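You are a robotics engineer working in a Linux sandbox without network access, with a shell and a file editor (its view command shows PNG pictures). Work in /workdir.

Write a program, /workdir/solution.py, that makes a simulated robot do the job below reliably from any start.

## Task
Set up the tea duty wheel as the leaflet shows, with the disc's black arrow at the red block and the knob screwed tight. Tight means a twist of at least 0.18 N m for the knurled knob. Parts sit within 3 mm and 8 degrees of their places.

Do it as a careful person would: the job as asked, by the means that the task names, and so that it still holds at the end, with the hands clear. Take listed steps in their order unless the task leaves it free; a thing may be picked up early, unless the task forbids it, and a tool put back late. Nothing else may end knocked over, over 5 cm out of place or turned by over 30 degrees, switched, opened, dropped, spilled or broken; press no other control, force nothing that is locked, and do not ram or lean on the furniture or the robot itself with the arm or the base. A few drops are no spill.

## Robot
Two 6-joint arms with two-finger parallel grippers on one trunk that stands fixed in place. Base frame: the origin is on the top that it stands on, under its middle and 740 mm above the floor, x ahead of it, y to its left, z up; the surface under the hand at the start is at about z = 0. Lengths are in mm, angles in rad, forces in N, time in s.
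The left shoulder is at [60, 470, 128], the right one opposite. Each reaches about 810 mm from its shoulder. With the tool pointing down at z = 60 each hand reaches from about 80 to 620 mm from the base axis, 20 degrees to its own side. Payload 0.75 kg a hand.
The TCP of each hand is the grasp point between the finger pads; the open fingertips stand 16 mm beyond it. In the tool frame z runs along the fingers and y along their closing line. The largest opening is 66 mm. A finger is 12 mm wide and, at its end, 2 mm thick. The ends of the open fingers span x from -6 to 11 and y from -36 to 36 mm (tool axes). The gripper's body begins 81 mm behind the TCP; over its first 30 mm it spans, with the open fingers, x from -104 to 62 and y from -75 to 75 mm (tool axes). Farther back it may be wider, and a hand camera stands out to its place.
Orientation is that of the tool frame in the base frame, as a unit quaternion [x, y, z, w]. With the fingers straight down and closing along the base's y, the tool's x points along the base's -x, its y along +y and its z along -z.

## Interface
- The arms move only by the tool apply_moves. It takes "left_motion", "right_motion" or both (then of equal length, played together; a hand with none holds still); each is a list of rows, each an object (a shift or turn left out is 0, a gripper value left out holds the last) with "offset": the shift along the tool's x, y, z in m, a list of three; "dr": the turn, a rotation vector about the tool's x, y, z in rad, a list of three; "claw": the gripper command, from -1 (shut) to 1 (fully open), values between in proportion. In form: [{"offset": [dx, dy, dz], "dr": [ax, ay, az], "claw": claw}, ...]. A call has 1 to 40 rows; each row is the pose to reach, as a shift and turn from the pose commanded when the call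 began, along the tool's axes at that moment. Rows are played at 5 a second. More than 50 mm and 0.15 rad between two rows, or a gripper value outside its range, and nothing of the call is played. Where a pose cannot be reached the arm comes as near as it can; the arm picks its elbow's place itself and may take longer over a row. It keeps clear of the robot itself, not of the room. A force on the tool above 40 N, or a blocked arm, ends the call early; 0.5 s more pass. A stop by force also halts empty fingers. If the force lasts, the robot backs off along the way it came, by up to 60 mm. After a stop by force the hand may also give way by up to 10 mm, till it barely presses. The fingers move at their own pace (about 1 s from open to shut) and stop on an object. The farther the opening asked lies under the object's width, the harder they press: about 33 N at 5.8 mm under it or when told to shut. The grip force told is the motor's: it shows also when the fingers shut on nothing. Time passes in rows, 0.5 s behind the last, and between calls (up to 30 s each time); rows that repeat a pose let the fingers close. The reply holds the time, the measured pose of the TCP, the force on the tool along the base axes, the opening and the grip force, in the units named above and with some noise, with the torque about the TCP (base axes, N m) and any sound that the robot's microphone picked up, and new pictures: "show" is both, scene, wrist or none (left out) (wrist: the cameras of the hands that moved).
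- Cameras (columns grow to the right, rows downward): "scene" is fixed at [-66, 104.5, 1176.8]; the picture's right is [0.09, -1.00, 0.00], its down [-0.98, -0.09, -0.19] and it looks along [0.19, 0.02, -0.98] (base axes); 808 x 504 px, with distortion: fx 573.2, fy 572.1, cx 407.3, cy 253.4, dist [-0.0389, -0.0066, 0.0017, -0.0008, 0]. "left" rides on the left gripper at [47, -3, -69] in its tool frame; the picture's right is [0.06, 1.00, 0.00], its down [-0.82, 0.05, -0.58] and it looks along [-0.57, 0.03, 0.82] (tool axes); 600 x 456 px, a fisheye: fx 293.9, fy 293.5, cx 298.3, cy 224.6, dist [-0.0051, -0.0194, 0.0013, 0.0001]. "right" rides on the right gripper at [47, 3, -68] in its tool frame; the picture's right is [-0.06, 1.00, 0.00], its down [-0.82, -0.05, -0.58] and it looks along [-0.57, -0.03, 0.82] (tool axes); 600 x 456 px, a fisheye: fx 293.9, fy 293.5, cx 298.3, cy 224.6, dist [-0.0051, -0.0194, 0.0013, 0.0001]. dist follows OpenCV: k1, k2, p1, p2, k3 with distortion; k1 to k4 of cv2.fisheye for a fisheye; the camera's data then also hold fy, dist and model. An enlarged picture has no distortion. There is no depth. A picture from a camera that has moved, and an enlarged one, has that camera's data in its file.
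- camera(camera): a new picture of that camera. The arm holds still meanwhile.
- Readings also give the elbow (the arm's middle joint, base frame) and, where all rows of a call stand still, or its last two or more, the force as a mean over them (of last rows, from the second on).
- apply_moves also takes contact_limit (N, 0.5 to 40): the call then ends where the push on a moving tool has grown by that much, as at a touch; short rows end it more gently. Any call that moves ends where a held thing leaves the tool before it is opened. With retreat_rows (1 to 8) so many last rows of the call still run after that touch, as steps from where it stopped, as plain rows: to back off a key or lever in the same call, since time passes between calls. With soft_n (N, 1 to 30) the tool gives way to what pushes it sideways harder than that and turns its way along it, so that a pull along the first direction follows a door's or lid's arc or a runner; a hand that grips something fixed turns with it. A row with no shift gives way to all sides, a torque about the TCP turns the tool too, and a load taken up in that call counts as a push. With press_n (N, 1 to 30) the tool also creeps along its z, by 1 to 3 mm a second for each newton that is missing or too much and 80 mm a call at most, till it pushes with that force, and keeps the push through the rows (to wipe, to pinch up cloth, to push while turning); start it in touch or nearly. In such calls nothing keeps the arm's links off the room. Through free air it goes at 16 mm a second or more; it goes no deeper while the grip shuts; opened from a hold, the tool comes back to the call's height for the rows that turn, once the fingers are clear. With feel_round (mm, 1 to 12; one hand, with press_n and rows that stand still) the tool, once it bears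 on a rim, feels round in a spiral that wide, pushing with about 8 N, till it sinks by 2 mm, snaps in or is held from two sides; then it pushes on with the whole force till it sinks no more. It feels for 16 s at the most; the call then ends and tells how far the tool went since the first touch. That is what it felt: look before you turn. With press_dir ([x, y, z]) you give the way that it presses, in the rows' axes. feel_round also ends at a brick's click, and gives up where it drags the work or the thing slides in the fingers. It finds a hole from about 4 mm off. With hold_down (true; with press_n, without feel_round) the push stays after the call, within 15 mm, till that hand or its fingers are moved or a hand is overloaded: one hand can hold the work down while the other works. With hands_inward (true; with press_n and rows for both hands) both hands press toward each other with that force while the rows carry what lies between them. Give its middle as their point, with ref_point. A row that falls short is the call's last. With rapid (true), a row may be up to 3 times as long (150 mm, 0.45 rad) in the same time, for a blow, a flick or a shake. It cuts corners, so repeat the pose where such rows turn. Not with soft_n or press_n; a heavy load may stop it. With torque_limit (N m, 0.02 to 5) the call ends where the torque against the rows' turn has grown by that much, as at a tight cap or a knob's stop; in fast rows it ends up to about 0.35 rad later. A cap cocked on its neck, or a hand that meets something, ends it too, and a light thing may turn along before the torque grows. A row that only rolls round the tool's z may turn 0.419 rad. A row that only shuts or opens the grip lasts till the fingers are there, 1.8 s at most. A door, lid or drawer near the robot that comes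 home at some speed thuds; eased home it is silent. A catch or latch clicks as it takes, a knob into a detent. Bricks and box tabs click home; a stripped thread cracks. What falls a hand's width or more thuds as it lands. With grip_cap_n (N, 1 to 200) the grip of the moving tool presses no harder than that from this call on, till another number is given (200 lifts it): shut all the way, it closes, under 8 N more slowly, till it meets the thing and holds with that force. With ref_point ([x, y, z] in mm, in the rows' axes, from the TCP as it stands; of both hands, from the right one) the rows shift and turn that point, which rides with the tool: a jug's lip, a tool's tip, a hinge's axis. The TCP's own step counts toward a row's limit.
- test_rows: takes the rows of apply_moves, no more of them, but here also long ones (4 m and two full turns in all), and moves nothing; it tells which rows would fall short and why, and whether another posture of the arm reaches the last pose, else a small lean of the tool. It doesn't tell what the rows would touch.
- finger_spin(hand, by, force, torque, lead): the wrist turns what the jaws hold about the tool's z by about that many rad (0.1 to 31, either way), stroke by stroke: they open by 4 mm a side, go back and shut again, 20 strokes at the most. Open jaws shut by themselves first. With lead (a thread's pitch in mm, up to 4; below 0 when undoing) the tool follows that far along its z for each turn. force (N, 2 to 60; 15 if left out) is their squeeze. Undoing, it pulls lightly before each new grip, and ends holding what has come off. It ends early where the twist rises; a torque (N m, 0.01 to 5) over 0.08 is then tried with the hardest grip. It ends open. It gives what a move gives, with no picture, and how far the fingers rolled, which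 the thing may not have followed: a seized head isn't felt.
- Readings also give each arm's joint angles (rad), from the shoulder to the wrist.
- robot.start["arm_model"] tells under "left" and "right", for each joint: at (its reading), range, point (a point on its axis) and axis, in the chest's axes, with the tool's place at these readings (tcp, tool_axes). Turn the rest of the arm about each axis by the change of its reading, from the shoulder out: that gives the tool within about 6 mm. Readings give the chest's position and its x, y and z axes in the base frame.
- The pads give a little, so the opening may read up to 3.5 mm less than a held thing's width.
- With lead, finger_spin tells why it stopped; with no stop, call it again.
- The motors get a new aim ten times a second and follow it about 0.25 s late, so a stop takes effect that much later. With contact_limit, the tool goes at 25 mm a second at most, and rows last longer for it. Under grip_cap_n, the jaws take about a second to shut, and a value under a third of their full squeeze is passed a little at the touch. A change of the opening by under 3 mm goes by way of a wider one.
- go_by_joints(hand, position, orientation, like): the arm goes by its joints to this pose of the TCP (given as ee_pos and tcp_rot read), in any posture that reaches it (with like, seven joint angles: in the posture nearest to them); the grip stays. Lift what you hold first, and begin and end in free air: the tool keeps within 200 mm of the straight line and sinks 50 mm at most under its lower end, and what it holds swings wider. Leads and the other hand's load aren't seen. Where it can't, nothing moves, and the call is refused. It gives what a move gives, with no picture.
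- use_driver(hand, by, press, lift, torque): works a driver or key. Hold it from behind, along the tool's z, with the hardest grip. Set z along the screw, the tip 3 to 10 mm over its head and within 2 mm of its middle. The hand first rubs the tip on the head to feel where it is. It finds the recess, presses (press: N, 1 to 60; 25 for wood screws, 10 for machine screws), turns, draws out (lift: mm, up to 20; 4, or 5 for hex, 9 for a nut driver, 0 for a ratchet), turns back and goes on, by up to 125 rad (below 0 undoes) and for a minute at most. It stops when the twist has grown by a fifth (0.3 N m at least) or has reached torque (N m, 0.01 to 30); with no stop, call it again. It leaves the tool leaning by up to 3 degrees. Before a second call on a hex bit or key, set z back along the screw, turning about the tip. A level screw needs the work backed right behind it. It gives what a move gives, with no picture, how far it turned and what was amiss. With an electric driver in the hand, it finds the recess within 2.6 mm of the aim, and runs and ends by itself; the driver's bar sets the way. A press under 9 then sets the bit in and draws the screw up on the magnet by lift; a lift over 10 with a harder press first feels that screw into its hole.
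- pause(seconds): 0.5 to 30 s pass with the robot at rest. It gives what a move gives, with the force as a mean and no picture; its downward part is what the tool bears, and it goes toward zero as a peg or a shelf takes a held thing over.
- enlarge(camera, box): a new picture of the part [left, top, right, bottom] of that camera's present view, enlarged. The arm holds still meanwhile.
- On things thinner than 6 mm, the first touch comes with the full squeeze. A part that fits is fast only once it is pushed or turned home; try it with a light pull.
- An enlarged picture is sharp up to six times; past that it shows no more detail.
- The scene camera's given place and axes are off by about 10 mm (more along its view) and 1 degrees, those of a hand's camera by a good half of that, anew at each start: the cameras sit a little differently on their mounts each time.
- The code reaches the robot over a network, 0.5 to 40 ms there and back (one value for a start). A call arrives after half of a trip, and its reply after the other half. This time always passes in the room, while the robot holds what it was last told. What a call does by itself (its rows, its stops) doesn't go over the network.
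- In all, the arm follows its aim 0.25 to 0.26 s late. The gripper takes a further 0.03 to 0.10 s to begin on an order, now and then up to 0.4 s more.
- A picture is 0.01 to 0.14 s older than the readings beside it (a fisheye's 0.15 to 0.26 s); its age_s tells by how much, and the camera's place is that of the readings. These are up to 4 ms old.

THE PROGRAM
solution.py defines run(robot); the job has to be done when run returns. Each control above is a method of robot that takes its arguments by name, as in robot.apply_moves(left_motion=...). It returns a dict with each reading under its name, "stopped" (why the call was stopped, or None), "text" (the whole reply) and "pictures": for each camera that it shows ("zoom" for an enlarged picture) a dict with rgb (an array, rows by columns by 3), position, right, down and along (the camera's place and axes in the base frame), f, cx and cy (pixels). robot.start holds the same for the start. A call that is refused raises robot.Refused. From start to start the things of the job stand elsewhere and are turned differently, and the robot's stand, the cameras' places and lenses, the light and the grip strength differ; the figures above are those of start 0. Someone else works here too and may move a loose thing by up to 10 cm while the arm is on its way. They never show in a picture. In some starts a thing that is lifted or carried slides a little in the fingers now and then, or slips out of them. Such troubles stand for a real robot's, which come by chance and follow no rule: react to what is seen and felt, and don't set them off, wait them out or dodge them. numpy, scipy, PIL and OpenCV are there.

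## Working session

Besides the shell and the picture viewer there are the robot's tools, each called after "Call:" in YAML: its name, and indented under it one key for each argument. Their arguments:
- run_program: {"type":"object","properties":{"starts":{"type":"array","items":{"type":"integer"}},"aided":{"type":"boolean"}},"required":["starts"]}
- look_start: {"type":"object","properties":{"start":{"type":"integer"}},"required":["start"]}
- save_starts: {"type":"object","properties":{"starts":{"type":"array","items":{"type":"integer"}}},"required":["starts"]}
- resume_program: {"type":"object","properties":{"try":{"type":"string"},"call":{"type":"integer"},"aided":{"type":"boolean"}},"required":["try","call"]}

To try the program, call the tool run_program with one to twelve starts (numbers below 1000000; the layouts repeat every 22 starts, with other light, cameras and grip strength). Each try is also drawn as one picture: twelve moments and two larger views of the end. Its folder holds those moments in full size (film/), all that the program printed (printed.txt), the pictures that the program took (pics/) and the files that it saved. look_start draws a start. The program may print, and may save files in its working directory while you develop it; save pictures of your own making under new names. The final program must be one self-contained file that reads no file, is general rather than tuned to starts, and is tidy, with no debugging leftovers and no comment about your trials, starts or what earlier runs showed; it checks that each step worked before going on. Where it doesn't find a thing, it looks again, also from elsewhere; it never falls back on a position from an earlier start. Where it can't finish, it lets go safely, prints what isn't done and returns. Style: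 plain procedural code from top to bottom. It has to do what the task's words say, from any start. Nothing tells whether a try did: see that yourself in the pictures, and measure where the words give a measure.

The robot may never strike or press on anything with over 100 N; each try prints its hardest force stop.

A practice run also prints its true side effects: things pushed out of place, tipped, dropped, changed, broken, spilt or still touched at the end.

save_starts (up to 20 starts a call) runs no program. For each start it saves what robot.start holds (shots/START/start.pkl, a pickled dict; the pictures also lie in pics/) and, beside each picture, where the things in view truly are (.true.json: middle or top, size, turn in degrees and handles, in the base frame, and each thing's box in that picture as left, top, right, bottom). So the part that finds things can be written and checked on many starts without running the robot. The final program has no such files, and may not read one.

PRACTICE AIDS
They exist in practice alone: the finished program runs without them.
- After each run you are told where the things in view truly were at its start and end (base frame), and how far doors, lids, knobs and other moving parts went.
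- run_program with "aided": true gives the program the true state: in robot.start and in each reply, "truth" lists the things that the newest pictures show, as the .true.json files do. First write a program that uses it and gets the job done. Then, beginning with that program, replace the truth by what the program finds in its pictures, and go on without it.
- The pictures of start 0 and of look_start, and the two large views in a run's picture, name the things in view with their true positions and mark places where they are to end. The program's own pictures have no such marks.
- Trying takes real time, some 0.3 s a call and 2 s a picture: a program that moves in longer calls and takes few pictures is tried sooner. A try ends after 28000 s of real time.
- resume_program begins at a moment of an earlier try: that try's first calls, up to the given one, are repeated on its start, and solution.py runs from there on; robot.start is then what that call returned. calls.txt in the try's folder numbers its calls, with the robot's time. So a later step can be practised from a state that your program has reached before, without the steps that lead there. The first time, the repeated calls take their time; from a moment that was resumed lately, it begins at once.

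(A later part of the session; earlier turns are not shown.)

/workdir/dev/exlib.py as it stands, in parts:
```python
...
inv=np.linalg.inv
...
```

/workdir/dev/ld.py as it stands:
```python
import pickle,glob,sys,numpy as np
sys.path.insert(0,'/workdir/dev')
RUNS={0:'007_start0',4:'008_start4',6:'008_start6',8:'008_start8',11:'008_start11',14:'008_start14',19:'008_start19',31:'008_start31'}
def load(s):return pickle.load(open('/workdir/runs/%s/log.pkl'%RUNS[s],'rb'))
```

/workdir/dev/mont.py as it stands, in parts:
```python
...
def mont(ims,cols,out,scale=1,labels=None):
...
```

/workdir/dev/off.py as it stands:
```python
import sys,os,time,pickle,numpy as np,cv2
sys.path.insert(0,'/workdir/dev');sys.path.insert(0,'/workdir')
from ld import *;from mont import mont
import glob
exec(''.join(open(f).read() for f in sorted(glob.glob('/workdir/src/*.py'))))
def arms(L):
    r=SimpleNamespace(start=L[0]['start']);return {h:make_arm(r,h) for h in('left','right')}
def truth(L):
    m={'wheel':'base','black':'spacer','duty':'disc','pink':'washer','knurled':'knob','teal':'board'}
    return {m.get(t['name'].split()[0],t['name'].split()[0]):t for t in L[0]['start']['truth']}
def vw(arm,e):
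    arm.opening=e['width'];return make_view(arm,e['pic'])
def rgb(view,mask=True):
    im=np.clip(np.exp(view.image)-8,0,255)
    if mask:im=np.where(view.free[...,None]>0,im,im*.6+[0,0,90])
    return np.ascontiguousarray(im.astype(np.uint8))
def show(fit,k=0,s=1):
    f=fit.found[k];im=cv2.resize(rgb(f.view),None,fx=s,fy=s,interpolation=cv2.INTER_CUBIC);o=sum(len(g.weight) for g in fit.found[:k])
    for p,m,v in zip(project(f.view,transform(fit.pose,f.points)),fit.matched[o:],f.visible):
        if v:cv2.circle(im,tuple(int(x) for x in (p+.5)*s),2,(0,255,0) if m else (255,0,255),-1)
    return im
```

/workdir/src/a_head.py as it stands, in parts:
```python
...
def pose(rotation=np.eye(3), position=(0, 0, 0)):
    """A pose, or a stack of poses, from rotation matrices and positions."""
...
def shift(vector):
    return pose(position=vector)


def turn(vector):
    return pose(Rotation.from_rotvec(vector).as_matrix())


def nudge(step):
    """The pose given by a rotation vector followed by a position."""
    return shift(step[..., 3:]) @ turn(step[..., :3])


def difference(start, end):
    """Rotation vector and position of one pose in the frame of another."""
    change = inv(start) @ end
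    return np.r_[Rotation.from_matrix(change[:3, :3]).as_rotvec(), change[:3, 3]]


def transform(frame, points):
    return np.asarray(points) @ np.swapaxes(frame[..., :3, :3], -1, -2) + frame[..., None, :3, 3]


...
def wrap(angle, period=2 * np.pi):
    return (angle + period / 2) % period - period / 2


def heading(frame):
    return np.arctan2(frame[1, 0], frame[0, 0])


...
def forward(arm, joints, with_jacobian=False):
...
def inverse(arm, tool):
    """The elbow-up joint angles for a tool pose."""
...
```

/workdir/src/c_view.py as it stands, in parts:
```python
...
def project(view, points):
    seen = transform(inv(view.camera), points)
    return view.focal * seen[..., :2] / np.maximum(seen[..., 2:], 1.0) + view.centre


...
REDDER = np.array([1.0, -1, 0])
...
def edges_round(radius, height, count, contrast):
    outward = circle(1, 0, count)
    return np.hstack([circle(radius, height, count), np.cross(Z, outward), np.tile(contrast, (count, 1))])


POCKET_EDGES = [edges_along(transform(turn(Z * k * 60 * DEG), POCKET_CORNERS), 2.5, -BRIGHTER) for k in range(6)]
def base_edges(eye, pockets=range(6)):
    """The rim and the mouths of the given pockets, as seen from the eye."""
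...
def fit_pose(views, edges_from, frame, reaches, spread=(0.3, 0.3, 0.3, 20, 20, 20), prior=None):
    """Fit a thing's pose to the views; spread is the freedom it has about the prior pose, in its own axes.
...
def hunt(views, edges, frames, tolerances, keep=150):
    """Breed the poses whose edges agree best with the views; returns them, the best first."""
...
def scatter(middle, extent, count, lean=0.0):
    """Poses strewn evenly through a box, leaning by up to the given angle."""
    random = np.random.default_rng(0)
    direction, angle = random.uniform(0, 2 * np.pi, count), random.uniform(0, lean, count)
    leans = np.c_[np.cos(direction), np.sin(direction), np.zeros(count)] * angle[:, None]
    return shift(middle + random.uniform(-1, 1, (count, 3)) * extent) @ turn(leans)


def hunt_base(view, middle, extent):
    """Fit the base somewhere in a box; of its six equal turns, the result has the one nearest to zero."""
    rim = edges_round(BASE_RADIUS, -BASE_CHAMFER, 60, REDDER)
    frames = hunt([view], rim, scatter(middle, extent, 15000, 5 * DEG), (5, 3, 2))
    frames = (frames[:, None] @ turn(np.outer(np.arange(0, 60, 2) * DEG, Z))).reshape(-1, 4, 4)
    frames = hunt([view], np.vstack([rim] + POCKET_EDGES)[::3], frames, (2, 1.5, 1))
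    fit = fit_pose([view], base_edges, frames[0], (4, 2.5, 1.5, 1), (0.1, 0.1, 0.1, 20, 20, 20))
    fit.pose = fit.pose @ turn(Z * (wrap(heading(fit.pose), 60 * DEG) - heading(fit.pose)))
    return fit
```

View /workdir/pics/m.png

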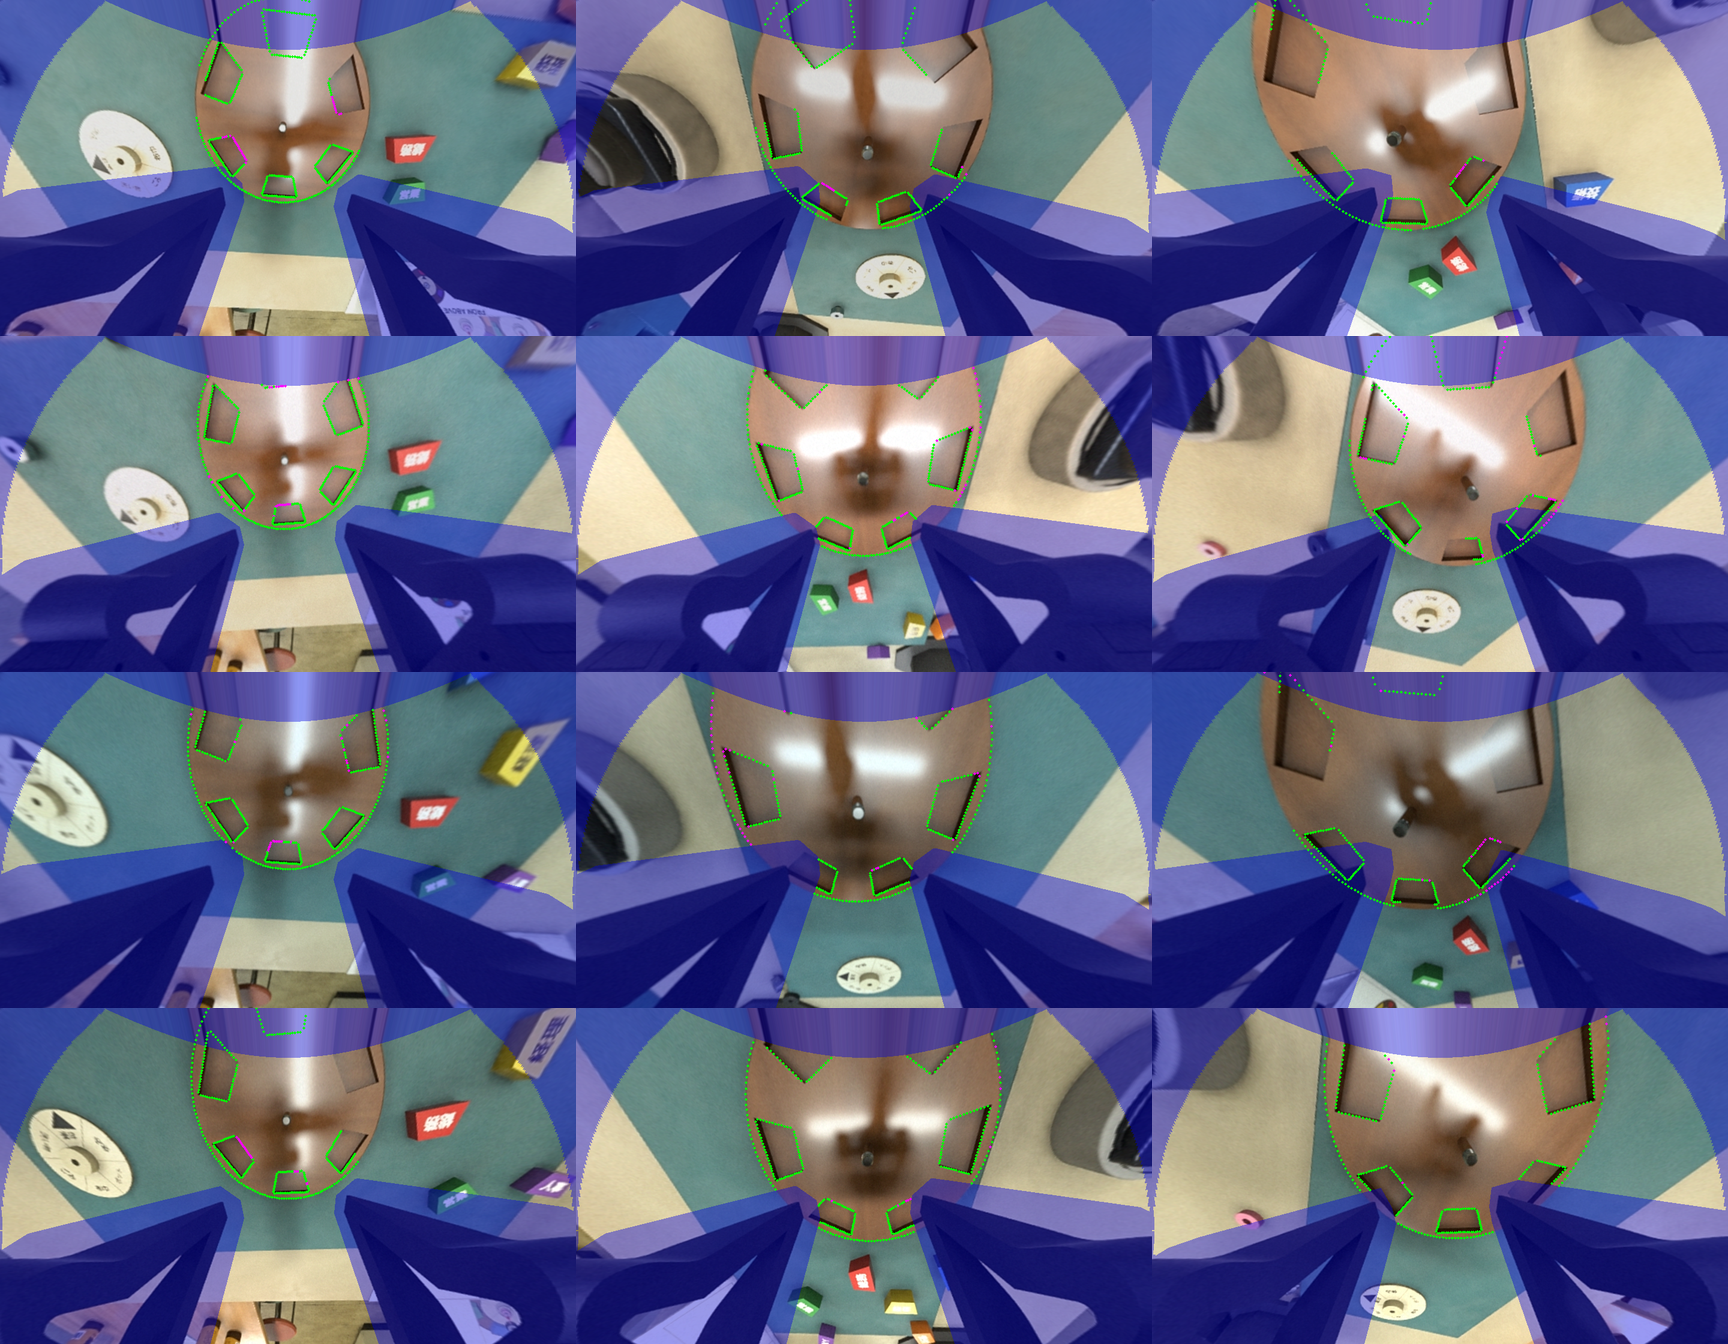

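```bash
cd /workdir; python3 - <<'E'
s=open('src/c_view.py').read()
a=s.index('def hunt_base')
s=s[:a]+'''def renumbered(base, wanted_heading):
    """Of the base's six equal turns, the one nearest to the wanted heading."""
    excess = heading(base) - wanted_heading
    return base @ turn(Z * (wrap(excess, 60 * DEG) - excess))


def hunt_base(view, middle, extent, wanted_heading, pockets=range(6)):
    """Fit the base, which is somewhere in a box."""
    rim = edges_round(BASE_RADIUS, -BASE_CHAMFER, 60, REDDER)
    frames = hunt([view], rim, scatter(middle, extent, 15000, 5 * DEG), (5, 3, 2))
    frames = (frames[:, None] @ turn(np.outer(np.arange(0, 60, 2) * DEG, Z))).reshape(-1, 4, 4)
    frames = hunt([view], np.vstack([rim] + POCKET_EDGES)[::3], frames, (2, 1.5, 1))
    return fit_pose([view], lambda eye: base_edges(eye, pockets), renumbered(frames[0], wanted_heading),
                    (4, 2.5, 1.5, 1), (0.1, 0.1, 0.1, 20, 20, 20))


def solve_calibration(arm, fits):
    """Joint offsets, camera mount and base pose that explain these views of the base, and each view's error."""
    first = shift([*fits[0].pose[:2, 3], BASE_TOP]) @ turn(Z * heading(fits[0].pose))
    spread = np.r_[np.full(6, 2 * DEG), np.full(3, 0.4 * DEG), 4, 4, 7, 100, 100, 1]
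    marks = [fit.found[0].points[fit.matched][::8] for fit in fits]
    targets = [project(fit.found[0].view, transform(fit.pose, points)) for fit, points in zip(fits, marks)]

    def unpack(values):
        return values[:6], arm.given_mount @ nudge(values[6:12]), first @ nudge(np.r_[0, 0, values[14], values[12:14], 0])

    def errors(values):
        offsets, mount, base = unpack(values)
        result = []
        for fit, points, target in zip(fits, marks, targets):
            found = fit.found[0]
            view = SimpleNamespace(**{**vars(found.view), "camera": forward(arm, found.view.joints + offsets) @ mount})
            result.append((project(view, transform(base, points)) - target).ravel() / found.scale)
        return result

    solution = least_squares(lambda values: np.concatenate(errors(values) + [values / spread]), np.zeros(15),
                             x_scale=spread, loss="soft_l1")
    return unpack(solution.x), np.array([np.sqrt(np.mean(error ** 2)) for error in errors(solution.x)])


'''
open('src/c_view.py','w').write(s)
E
cat > /tmp/t2.py <<'E'
from off import *
C={}
for s in RUNS:
    L=load(s);A=arms(L);T=truth(L)
    for h in A:
        fits=[];mid=np.array([230,0,26]);ext=[130,130,25];hd=0
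        for e in [e for e in L if e['kind']=='pic' and e['h']==h and e['tag']=='cal']:
            f=hunt_base(vw(A[h],e),mid,ext,hd);fits.append(f);mid=fits[0].pose[:3,3];ext=[40,40,25];hd=heading(fits[0].pose)
        t=time.time();(o,m,b),er=solve_calibration(A[h],fits);C[s,h]=(o,m,b)
        print(s,h[0],'sh',' '.join('%.2f'%f.share for f in fits),'|',' '.join('%.2f'%x for x in er),'|',(o/DEG).round(1),(b[:2,3]-T['base']['centre'][:2]).round(1),round(time.time()-t,1))
        for sub in ([0,1,2,3,4,5,6,7],[0,2,3,4,5,7]):
            (o2,m2,b2),_=solve_calibration(A[h],[fits[i] for i in sub]);d=difference(m,m2);print('    ',(d[:3]/DEG).round(2),d[3:].round(2),end='')
        print()
pickle.dump(C,open('dev/cal.pkl','wb'))
E
./py /tmp/t2.py
```

```text
0 l sh 0.93 0.97 0.96 0.98 0.93 0.89 0.94 0.96 0.97 0.90 | 0.14 0.12 0.24 0.14 0.28 0.11 0.14 0.16 0.17 0.26 | [ 0.   0.2 -0.1  0.7  0.3  0.7] [-3. -2.] 0.4
     [ 0.03 -0.06 -0.04] [0.32 0.06 0.08]     [ 0.08 -0.05 -0.03] [0.27 0.23 0.16]
0 r sh 0.95 0.92 0.97 0.96 0.97 0.87 0.92 0.90 0.98 0.90 | 0.11 0.13 0.22 0.24 0.10 0.10 0.36 0.08 0.32 0.15 | [ 0.  -0.   0.1 -0.4 -1.4 -1.2] [ 3.9 -0.3] 0.4
     [-0.05 -0.05 -0.03] [ 0.22 -0.09 -0.07]     [ 0.05 -0.11 -0.08] [ 0.41 -0.19  0.62]
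4 l sh 0.94 0.96 0.92 0.97 0.90 0.87 0.94 0.94 0.93 0.76 | 0.08 0.17 0.10 0.19 0.14 0.23 0.10 0.12 0.17 0.34 | [-0.  -0.3  0.3  1.9  0.6  0.3] [-8.5 -3.3] 0.4
     [ 0.03 -0.05 -0.03] [0.23 0.09 0.05]     [0.05 0.01 0.  ] [-0.01  0.11  0.16]
4 r sh 0.97 0.96 0.97 0.97 0.90 0.88 0.95 0.97 0.91 0.92 | 0.27 0.21 0.17 0.63 0.19 0.24 0.16 0.12 0.44 0.19 | [ 0.1  0.6 -0.4 -2.4 -1.9  0.6] [14.2 -4.3] 0.5
     [-0.03 -0.   -0.  ] [ 0.08  0.03 -0.23]     [-0.08  0.11  0.07] [-0.34  0.24 -0.91]
6 l sh 0.93 0.89 0.86 0.93 0.82 0.82 0.89 0.95 0.92 0.89 | 0.18 0.12 0.15 0.16 0.55 0.18 0.25 0.17 0.18 0.27 | [ 0.   0.6 -0.6 -1.6 -0.7  1.1] [8.9 0.9] 0.4
     [0.01 0.05 0.02] [-0.22  0.12 -0.13]     [ 0.02 -0.04 -0.01] [ 0.02  0.37 -0.55]
6 r sh 0.95 0.97 0.98 0.98 0.94 0.88 0.93 0.95 0.94 0.90 | 0.18 0.32 0.08 0.33 0.29 0.22 0.28 0.20 0.29 0.18 | [ 0.   0.2 -0.2 -1.6 -0.5 -0.2] [ 5.5 -1.9] 0.4
     [ 0.05 -0.01 -0.01] [0.05 0.21 0.06]     [ 0.04 -0.12 -0.07] [ 0.45 -0.23  0.69]
8 l sh 0.97 0.98 0.96 0.99 0.91 0.90 0.65 0.94 0.93 0.98 | 0.26 0.36 0.13 0.19 0.13 0.21 0.13 0.25 0.21 0.35 | [ 0.   0.3 -0.3 -1.7 -0.1  5.7] [5.1 1.9] 0.6
     [-0.01 -0.03 -0.01] [ 0.16 -0.19  0.18]     [ 0.03 -0.08 -0.04] [ 0.32 -0.31  0.43]
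8 r sh 0.98 0.92 0.98 0.97 0.95 0.89 0.90 0.94 0.93 0.90 | 0.26 0.19 0.21 0.12 0.16 0.20 0.28 0.13 0.40 0.20 | [ 0.   0.   0.4 -1.6 -2.8  0.8] [10.  -1.7] 0.4
     [-0.01 -0.06 -0.04] [ 0.27  0.03 -0.02]     [-0.02  0.02  0.02] [ 0.02  0.12 -0.28]
11 l sh 0.93 0.97 0.96 0.97 0.96 0.94 0.97 0.94 0.96 0.88 | 0.32 0.12 0.18 0.34 0.26 0.34 0.31 0.23 0.28 0.15 | [-0.1 -0.3  0.1  3.5  0.8  0. ] [-8.7 -7.1] 0.4
     [ 0.03 -0.01  0.01] [0.01 0.09 0.04]     [0.05 0.15 0.03] [-0.46 -0.06  0.42]
11 r sh 0.94 0.92 0.89 0.92 0.92 0.81 0.84 0.90 0.89 0.85 | 0.19 0.26 0.23 0.35 0.24 0.06 0.16 0.24 0.36 0.20 | [-0.   0.  -0.4 -0.6 -0.8  0.3] [ 6.7 -1.3] 0.4
     [-0.02  0.06  0.04] [-0.23 -0.   -0.12]     [0.1  0.1  0.05] [-0.41  0.42 -0.11]
14 l sh 0.96 0.96 0.93 0.98 0.88 0.88 0.90 0.99 0.95 0.90 | 0.38 0.26 0.26 0.30 0.31 0.27 0.25 0.23 0.24 0.22 | [ 0.1  0.4  0.4 -3.6 -0.7  0.6] [6.4 3.8] 0.4
     [ 0.08 -0.03 -0.01] [0.1  0.29 0.07]     [ 0.04 -0.07 -0.03] [ 0.21  0.48 -0.36]
14 r sh 0.96 0.97 0.98 0.97 0.98 0.91 0.95 0.93 0.96 0.92 | 0.22 0.33 0.16 0.12 0.20 0.21 0.19 0.19 0.12 0.37 | [ 0.   0.1  0.2 -0.6 -1.3  2.4] [ 3.3 -0.4] 0.3
     [ 0.01 -0.05 -0.03] [ 0.26  0.09 -0.1 ]     [ 0.04 -0.05 -0.03] [ 0.23  0.21 -0.07]
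19 l sh 0.97 0.99 0.97 0.98 0.96 0.91 0.96 0.98 0.94 0.95 | 0.15 0.16 0.12 0.17 0.05 0.11 0.10 0.12 0.15 0.15 | [ 0.  -0.  -0.1 -1.1 -0.7 -3.1] [5.  0.9] 0.4
     [ 0.01 -0.03 -0.02] [0.13 0.   0.06]     [ 0.05 -0.02 -0.01] [0.08 0.02 0.17]
19 r sh 0.93 0.95 0.89 0.93 0.95 0.85 0.85 0.96 0.96 0.89 | 2.37 0.76 0.40 5.81 2.39 0.41 0.76 0.38 4.96 13.70 | [-0.1 -1.2  1.7  4.  -3.1 -1.4] [-4.9  5.4] 0.4
     [-0.02 -0.23 -0.16] [ 1.06  0.33 -0.3 ]     [ 0.18 -0.52 -0.31] [ 2.2   1.35 -0.37]
31 l sh 0.96 0.99 0.97 0.97 0.96 0.93 0.96 0.96 0.95 0.95 | 0.35 0.20 0.38 0.18 0.29 0.19 0.33 0.21 0.19 0.32 | [ 0.   0.5  0.3  0.1 -1.3 -2.3] [ 1.3 -2. ] 0.4
     [-0.01 -0.    0.  ] [ 0.   -0.09  0.05]     [-0.09 -0.01 -0.05] [ 0.1  -0.09 -0.24]
31 r sh 0.96 0.99 0.99 0.98 0.99 0.89 0.96 0.94 0.98 0.92 | 0.18 0.55 0.18 0.12 0.14 0.18 0.54 0.09 0.85 0.20 | [ 0.1  0.4 -0.6 -2.4 -0.5  2.4] [ 9.5 -2.8] 0.3
     [ 0.06 -0.1  -0.08] [0.45 0.22 0.1 ]     [ 0.05 -0.06 -0.05] [0.33 0.06 0.26]
```

```bash
cd /workdir; cat > /tmp/t3.py <<'E'
from off import *
L=load(19);A=arms(L);T=truth(L);h='right'
fits=[];mid=np.array([230,0,26]);ext=[130,130,25];hd=0
for e in [e for e in L if e['kind']=='pic' and e['h']==h and e['tag']=='cal']:
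    f=hunt_base(vw(A[h],e),mid,ext,hd);fits.append(f);mid=fits[0].pose[:3,3];ext=[40,40,25];hd=heading(fits[0].pose)
    print(f.pose[:3,3].round(1),round(heading(f.pose)/DEG,1),(f.pose[:2,2]/DEG).round(1),f.found[0].view.joints.round(2))
for drop in range(10):
    (o,m,b),er=solve_calibration(A[h],fits[:drop]+fits[drop+1:]);print(drop,er.round(2))
for sub in ([0,1,2,3,4],[5,6,7,8,9],[0,1,2,3,4,5,6,7],[1,2,5,6,7]):
    (o,m,b),er=solve_calibration(A[h],[fits[i] for i in sub]);print(sub,er.round(2),(o/DEG).round(1),difference(A[h].given_mount,m).round(3))
E
./py /tmp/t3.py
```

```text
[231.2  11.4  17.3] -0.2 [-2.  3.] [ 1.21  0.68  0.64 -0.01  1.83  1.2 ]
[223.8  13.5  19.2] 0.6 [-2.9  3.6] [ 1.27  0.68  0.88 -0.01  1.58 -0.29]
[230.5  11.2  17.5] 1.2 [-2.7  2.4] [ 1.27  0.48  1.26 -0.02  1.43  2.31]
[218.    2.1   2.4] 0.2 [-0.2  6. ] [1.05 0.98 0.32 0.32 2.02 1.17]
[225.3  17.6  16.8] 1.4 [-2.5  3.1] [ 1.33  0.14  1.73 -0.13  0.97  0.34]
[219.3  11.5  12.6] 2.1 [-1.6  3.8] [ 1.1   0.4   1.33  0.33  1.41 -0.  ]
[228.7  15.4  21.1] -0.3 [-2.8  2.9] [ 1.35  0.7   0.82 -0.34  1.73  0.26]
[222.1  10.4  17.5] 1.2 [-3.3  3.3] [ 1.26  0.55  1.19 -0.02  1.44 -1.36]
[219.9   7.7   8.1] -0.2 [-1.4  5.7] [ 1.19  1.03  0.28 -0.01  1.86  0.14]
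[226.7  30.1  29.4] 1.4 [-3.   1.1] [ 1.25  0.54  1.26 -0.01  1.37  0.2 ]
0 [ 1.46  1.12  3.57  3.27  0.98  1.9   0.74  3.46 13.12]
1 [ 3.2   0.49  3.85  3.92  0.43  1.07  0.48  3.83 13.8 ]
2 [ 2.92  0.75  5.5   2.21  0.49  0.86  0.69  4.59 13.79]
3 [ 0.52  0.17  0.34  0.57  0.47  0.32  0.23  6.82 13.94]
4 [ 2.52  1.74  1.87  2.09  1.5   1.15  2.05  3.01 12.11]
5 [ 3.    0.93  0.52  5.05  2.65  0.79  0.55  4.6  13.52]
6 [ 3.47  1.32  0.43  4.54  2.97  0.5   0.35  3.69 13.8 ]
7 [ 2.83  0.72  0.6   4.89  3.22  0.64  0.76  4.48 13.24]
8 [ 1.26  0.39  0.28  7.87  1.07  0.28  0.28  0.16 13.87]
9 [1.67 1.04 0.55 6.17 1.78 0.32 0.95 0.6  4.89]
[0, 1, 2, 3, 4] [1.47 1.03 0.74 6.35 1.25] [-0.1 -0.6  0.7  5.1 -2.3 -4.1] [-0.007 -0.013 -0.012  1.274  1.933 -6.912]
[5, 6, 7, 8, 9] [3.73 2.07 0.92 1.85 8.59] [-0.1 -5.   7.1  5.6 -7.3 -1.5] [ 7.000e-03  1.300e-02  5.000e-03 -9.483e+00 -2.284e+00 -8.090e-01]
[0, 1, 2, 3, 4, 5, 6, 7] [0.9  0.44 0.36 7.96 0.76 0.26 0.29 0.28] [-0.1 -0.3  0.3  3.8 -2.1 -1.2] [-4.000e-03 -6.000e-03 -4.000e-03 -1.775e+00  1.790e+00 -7.026e+00]
[1, 2, 5, 6, 7] [0.18 0.08 0.14 0.12 0.11] [-0.1 -0.1 -0.2  3.7 -1.8 -0.8] [-1.000e-02 -1.000e-03 -1.000e-03 -3.061e+00  2.940e-01 -6.983e+00]
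```

```bash
cd /workdir; cat > /tmp/t3.py <<'E'
from off import *
for s in (19,31):
  L=load(s);A=arms(L);T=truth(L);h='right';a=A[h];last=None
  for e in L:
    if e['kind']=='move':last=e
    if e['kind']=='pic' and e['h']==h and e['tag']=='cal':
        v=vw(a,e);print(s,round(last['r']['time'],1),'move->pic',((v.joints-last['q'])*1000).round(1),'lead',((last['qc']-last['q'])*1000).round(),last['r']['right_ft_force'],e['pic']['age_s'])
E
./py /tmp/t3.py
```

```text
19 87.7 move->pic [ 1.  -4.8  9.9 -1.8 -7.9 -0.3] lead [ -0. -19.  27.  10. -22.   4.] [-4.7, -11.0, -4.3] 0.219
19 91.1 move->pic [ 0.4  0.6 -0.6  0.5 -2.6  0.3] lead [  2. -13.   5.  12.  -3.  -3.] [0.3, 1.6, 1.9] 0.235
19 96.5 move->pic [ 0.8 -1.   3.1  0.6 -1.7 -1.3] lead [ -3. -30.   0.  17.  -3.  -4.] [4.2, 9.1, 0.0] 0.24
19 99.2 move->pic [  0.1 -12.1  24.4  -2.3 -13.6  -6.4] lead [ -2. -55.  73.  12. -34. -13.] [2.6, 5.2, 0.7] 0.233
19 102.4 move->pic [ 0.8  1.  -0.6 -1.4 -1.1  0.9] lead [  2. -28.   5.  13.  -8.  -5.] [1.8, 6.9, -1.2] 0.226
19 104.2 move->pic [-0.1  0.4  0.1  0.1 -2.3 -1.8] lead [-1. -2. -7. 18.  4. -7.] [-3.0, -6.1, -0.8] 0.212
19 106.4 move->pic [ 0.1  0.9 -1.2  0.7 -0.9 -1.2] lead [ -0. -11.   4.   8.  -6.  10.] [-2.3, -11.5, -2.8] 0.221
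19 110.0 move->pic [ 0.8  3.  -4.7  1.8  1.9 -0.8] lead [ -4. -35.   8.  20.  -6.  -7.] [3.6, 10.8, -0.1] 0.226
19 113.2 move->pic [ -0.2  13.3 -21.8   0.6   8.9  -2.3] lead [  -0. -136.  242.   15. -136.    4.] [-0.4, -0.9, 0.0] 0.229
19 115.0 move->pic [-0.9 -0.6  1.4  1.4 -2.1 -4.1] lead [ -0. -19.  -7.   7.   4.   1.] [0.5, 1.9, -2.9] 0.215
31 89.7 move->pic [ 0.4 -0.   0.2 -0.1  0.1  1. ] lead [-4. -8. -3. 17.  0. -5.] [-3.4, -9.7, -3.1] 0.229
31 93.0 move->pic [ 1.9  1.7 -2.3 -4.9  1.4  1.7] lead [ -1.  -2.   2.  14.  -3. -10.] [-0.4, 0.1, 1.8] 0.231
31 98.3 move->pic [-0.2 -0.1  0.5  1.9 -1.2  0.9] lead [ -5. -29.   4.  17.  -6.  -4.] [2.3, 8.6, -0.3] 0.218
31 101.0 move->pic [ 0.6  2.4 -4.2 -0.5  3.2  1.6] lead [-2. -3. -9. 18.  3. -7.] [-6.0, -8.8, -3.4] 0.233
31 104.2 move->pic [ 1.3  0.9 -1.  -3.7  1.4  3.4] lead [ -0. -19.  -2.  17.  -3.  -9.] [1.8, 6.1, 0.7] 0.204
31 105.9 move->pic [-0.1  1.9 -2.9 -1.9  2.4 -0.1] lead [ -2.   5. -19.  18.   9. -10.] [-2.9, -5.2, -1.2] 0.22
31 108.1 move->pic [ 1.7  2.4 -3.9 -1.8  3.7  0.3] lead [ -3.  -0. -17.  10.   5.  -2.] [-0.9, -8.4, -2.1] 0.226
31 111.4 move->pic [ 2.2  2.  -2.8 -2.9  0.8  4.4] lead [ -4. -26.  -2.  19.   1. -14.] [2.5, 9.0, -0.3] 0.207
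31 114.8 move->pic [ 1.4  4.3 -8.2 -2.8  5.2  1.2] lead [-2. -7. -6. 15.  6.  5.] [1.2, 5.0, 1.7] 0.212
31 116.3 move->pic [ 0.8  2.  -3.9 -1.8  3.2  0.8] lead [  2. -29.   1.  16.   3.  -0.] [3.7, 8.3, -0.7] 0.218
```

```bash
cd /workdir; cat > /tmp/t3.py <<'E'
from off import *
L=load(19);A=arms(L);a=A['right']
for e in L:
    if e['kind']=='move' and 108<e['r']['time']<116:
        print(e['r']['time'],e['c'][:3,3].round(1),e['r']['right_ee_pos'],e['qc'].round(2),e['q'].round(2),e['r']['right_joint angles'],[k for k in e['r'] if k not in L[0]['start']], e['r']['text'][-420:].replace('\n',' | ') if e['r']['time']>113 and e['r']['time']<114 else '')
E
./py /tmp/t3.py; grep STOP runs/008_*/printed.txt | head
```

```text
110.0 [215.   0. 120.] [216.9, -0.3, 105.0] [ 1.25  0.51  1.2  -0.    1.43 -1.37] [ 1.26  0.54  1.19 -0.02  1.44 -1.36] [1.257, 0.543, 0.0, 1.192, -0.021, 1.44, -1.36] ['left_mean force', 'right_mean force', "right joints allow a turn about the tool's z of"] 
113.2 [275.  70. 120.] [274.1, 59.9, 108.7] [1.19 0.88 0.55 0.   1.71 0.14] [ 1.19  1.02  0.31 -0.02  1.85  0.14] [1.192, 1.03, 0.0, 0.283, -0.016, 1.861, 0.14] ['right hand out of reach, approached as far as the arm can', "right joints allow a turn about the tool's z of"] 0 | right_gripper_force: 0.0 | right_joint angles: [1.192, 1.03, 0.0, 0.283, -0.016, 1.861, 0.14] | right_elbow: [166.1, -203.0, 232.1] | right hand out of reach, approached as far as the arm can: row 13 (row 13: the arm is stretched; short by 7.0 mm and 0.0 rad) | right joints allow a turn about the tool's z of: [2.793, -3.142] | chest position: [-0.0, -0.1, 128.0] | chest axes: [[1.0, 0.0, 0.0], [0.0, 1.0, 0.0], [0.0, 0.0, 1.0]]
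115.0 [215.   0. 100.] [215.6, -2.1, 88.6] [1.25 0.52 1.25 0.   1.37 0.2 ] [ 1.25  0.54  1.26 -0.01  1.37  0.2 ] [1.251, 0.539, 0.0, 1.257, -0.005, 1.37, 0.201] ['left_mean force', 'right_mean force', "right joints allow a turn about the tool's z of"] 
runs/008_start11/printed.txt:STOP cal None ['right hand out of reach, approached as far as the arm can']
runs/008_start14/printed.txt:STOP cal None ['right hand out of reach, approached as far as the arm can']
runs/008_start19/printed.txt:STOP purple None ['left hand out of reach, approached as far as the arm can']
runs/008_start19/printed.txt:STOP cal None ['right hand out of reach, approached as far as the arm can']
runs/008_start31/printed.txt:STOP orange None ['left hand out of reach, approached as far as the arm can']
runs/008_start31/printed.txt:STOP knurled None ['right hand out of reach, approached as far as the arm can']
runs/008_start4/printed.txt:STOP cal None ['right hand out of reach, approached as far as the arm can']
runs/008_start6/printed.txt:STOP cal None ['right hand out of reach, approached as far as the arm can']
runs/008_start8/printed.txt:STOP cal None ['right hand out of reach, approached as far as the arm can']
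runs/008_start8/printed.txt:STOP pink None ['right hand out of reach, approached as far as the arm can']
```

```bash
cd /workdir; cat > /tmp/t3.py <<'E'
from off import *
L=load(19);A=arms(L);T=truth(L);h='right';a=A[h]
fits=[];mid=np.array([230,0,26]);ext=[130,130,25];hd=0
for e in [e for e in L if e['kind']=='pic' and e['h']==h and e['tag']=='cal']:
    f=hunt_base(vw(A[h],e),mid,ext,hd);fits.append(f);mid=fits[0].pose[:3,3];ext=[40,40,25];hd=heading(fits[0].pose)
(o,m,b),er=solve_calibration(a,[fits[i] for i in (0,1,2,4,5,6,7)]);print(er.round(2),(o/DEG).round(1))
for i,f in enumerate(fits):
    v=f.found[0].view;cam=b@inv(f.pose)@v.camera;tool=cam@inv(m);q=inverse(a,tool);t0=forward(a,v.joints+o)
    print(i,((q-v.joints-o)/DEG).round(1),(tool[:3,3]-t0[:3,3]).round(1),(t0[:3,:3]@difference(t0,tool)[:3]/DEG).round(1))
mont([show(fits[i]) for i in (3,8,9,1)],2,'pics/m.png',.8)
# later views of the same arm
a.offsets,a.mount,a.calibrated=o,m,True
for e in L:
    if e['kind']=='pic' and e['h']==h and e['tag'] in('claw','duty far','black far','survey'):
        v=vw(a,e);f=hunt_base(v,b[:3,3],[30,30,20],0);print(e['tag'],(f.pose[:3,3]-b[:3,3]).round(1),round(f.share,2),f.count)
E
./py /tmp/t3.py
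```

```text
[0.25 0.19 0.12 0.23 0.22 0.16 0.22] [-0.1 -0.  -0.4  3.8 -1.7 -0.6]
0 [ 0.2 -0.4  0.7 -0.3 -0.5  0.2] [-1.  -0.2 -0.1] [ 0.  -0.3 -0.1]
1 [-0.1 -0.   0.   0.2 -0.  -0.1] [0.2 0.  0.2] [0.1 0.1 0. ]
2 [ 0.2  0.1 -0.2 -0.3  0.2  0.2] [-0.4  0.3  0.2] [-0.2 -0.2  0. ]
3 [ 0.   1.2 -5.2  0.1  1.   0.7] [ 2.5  4.9 13.1] [ 2.5 -1.6 -0.3]
4 [-0.1 -0.1  0.2  0.1 -0.2 -0.3] [ 0.2 -0.1 -0.3] [ 0.1 -0.   0.2]
5 [ 0.1 -0.1  0.2 -0.2 -0.3  0.2] [-0.4  0.1 -0.2] [ 0.  -0.2 -0.1]
6 [ 0.  -0.3  0.4 -0.  -0.3  0. ] [-0.  -0.3  0.4] [ 0.1 -0.   0. ]
7 [-0.1  0.3 -0.4  0.1  0.4 -0.1] [ 0.5  0.2 -0. ] [-0.2  0.2  0. ]
8 [  0.    6.3 -15.2   0.2   6.7   0.6] [ 1.2  4.8 13.4] [ 2.2 -0.7 -0.2]
9 [ 0.1 -0.1  2.5 -0.1 -0.1  0. ] [ -3.7 -10.9 -11.9] [-2.2  0.6  0.1]
survey [ 0.4 -0.4  0.2] 0.67 197
survey [ 0.1 -0.7  0.7] 0.76 324
survey [-0.6  1.5 -1. ] 0.77 142
claw [0.4 0.2 0.4] 0.85 251
claw [0.4 0.1 0.5] 0.84 248
claw [0.5 0.1 0.5] 0.84 216
black far [ 0.1 -0.1 -3.5] 0.58 72
duty far [ 2.2  2.9 -2.4] 0.81 187
```

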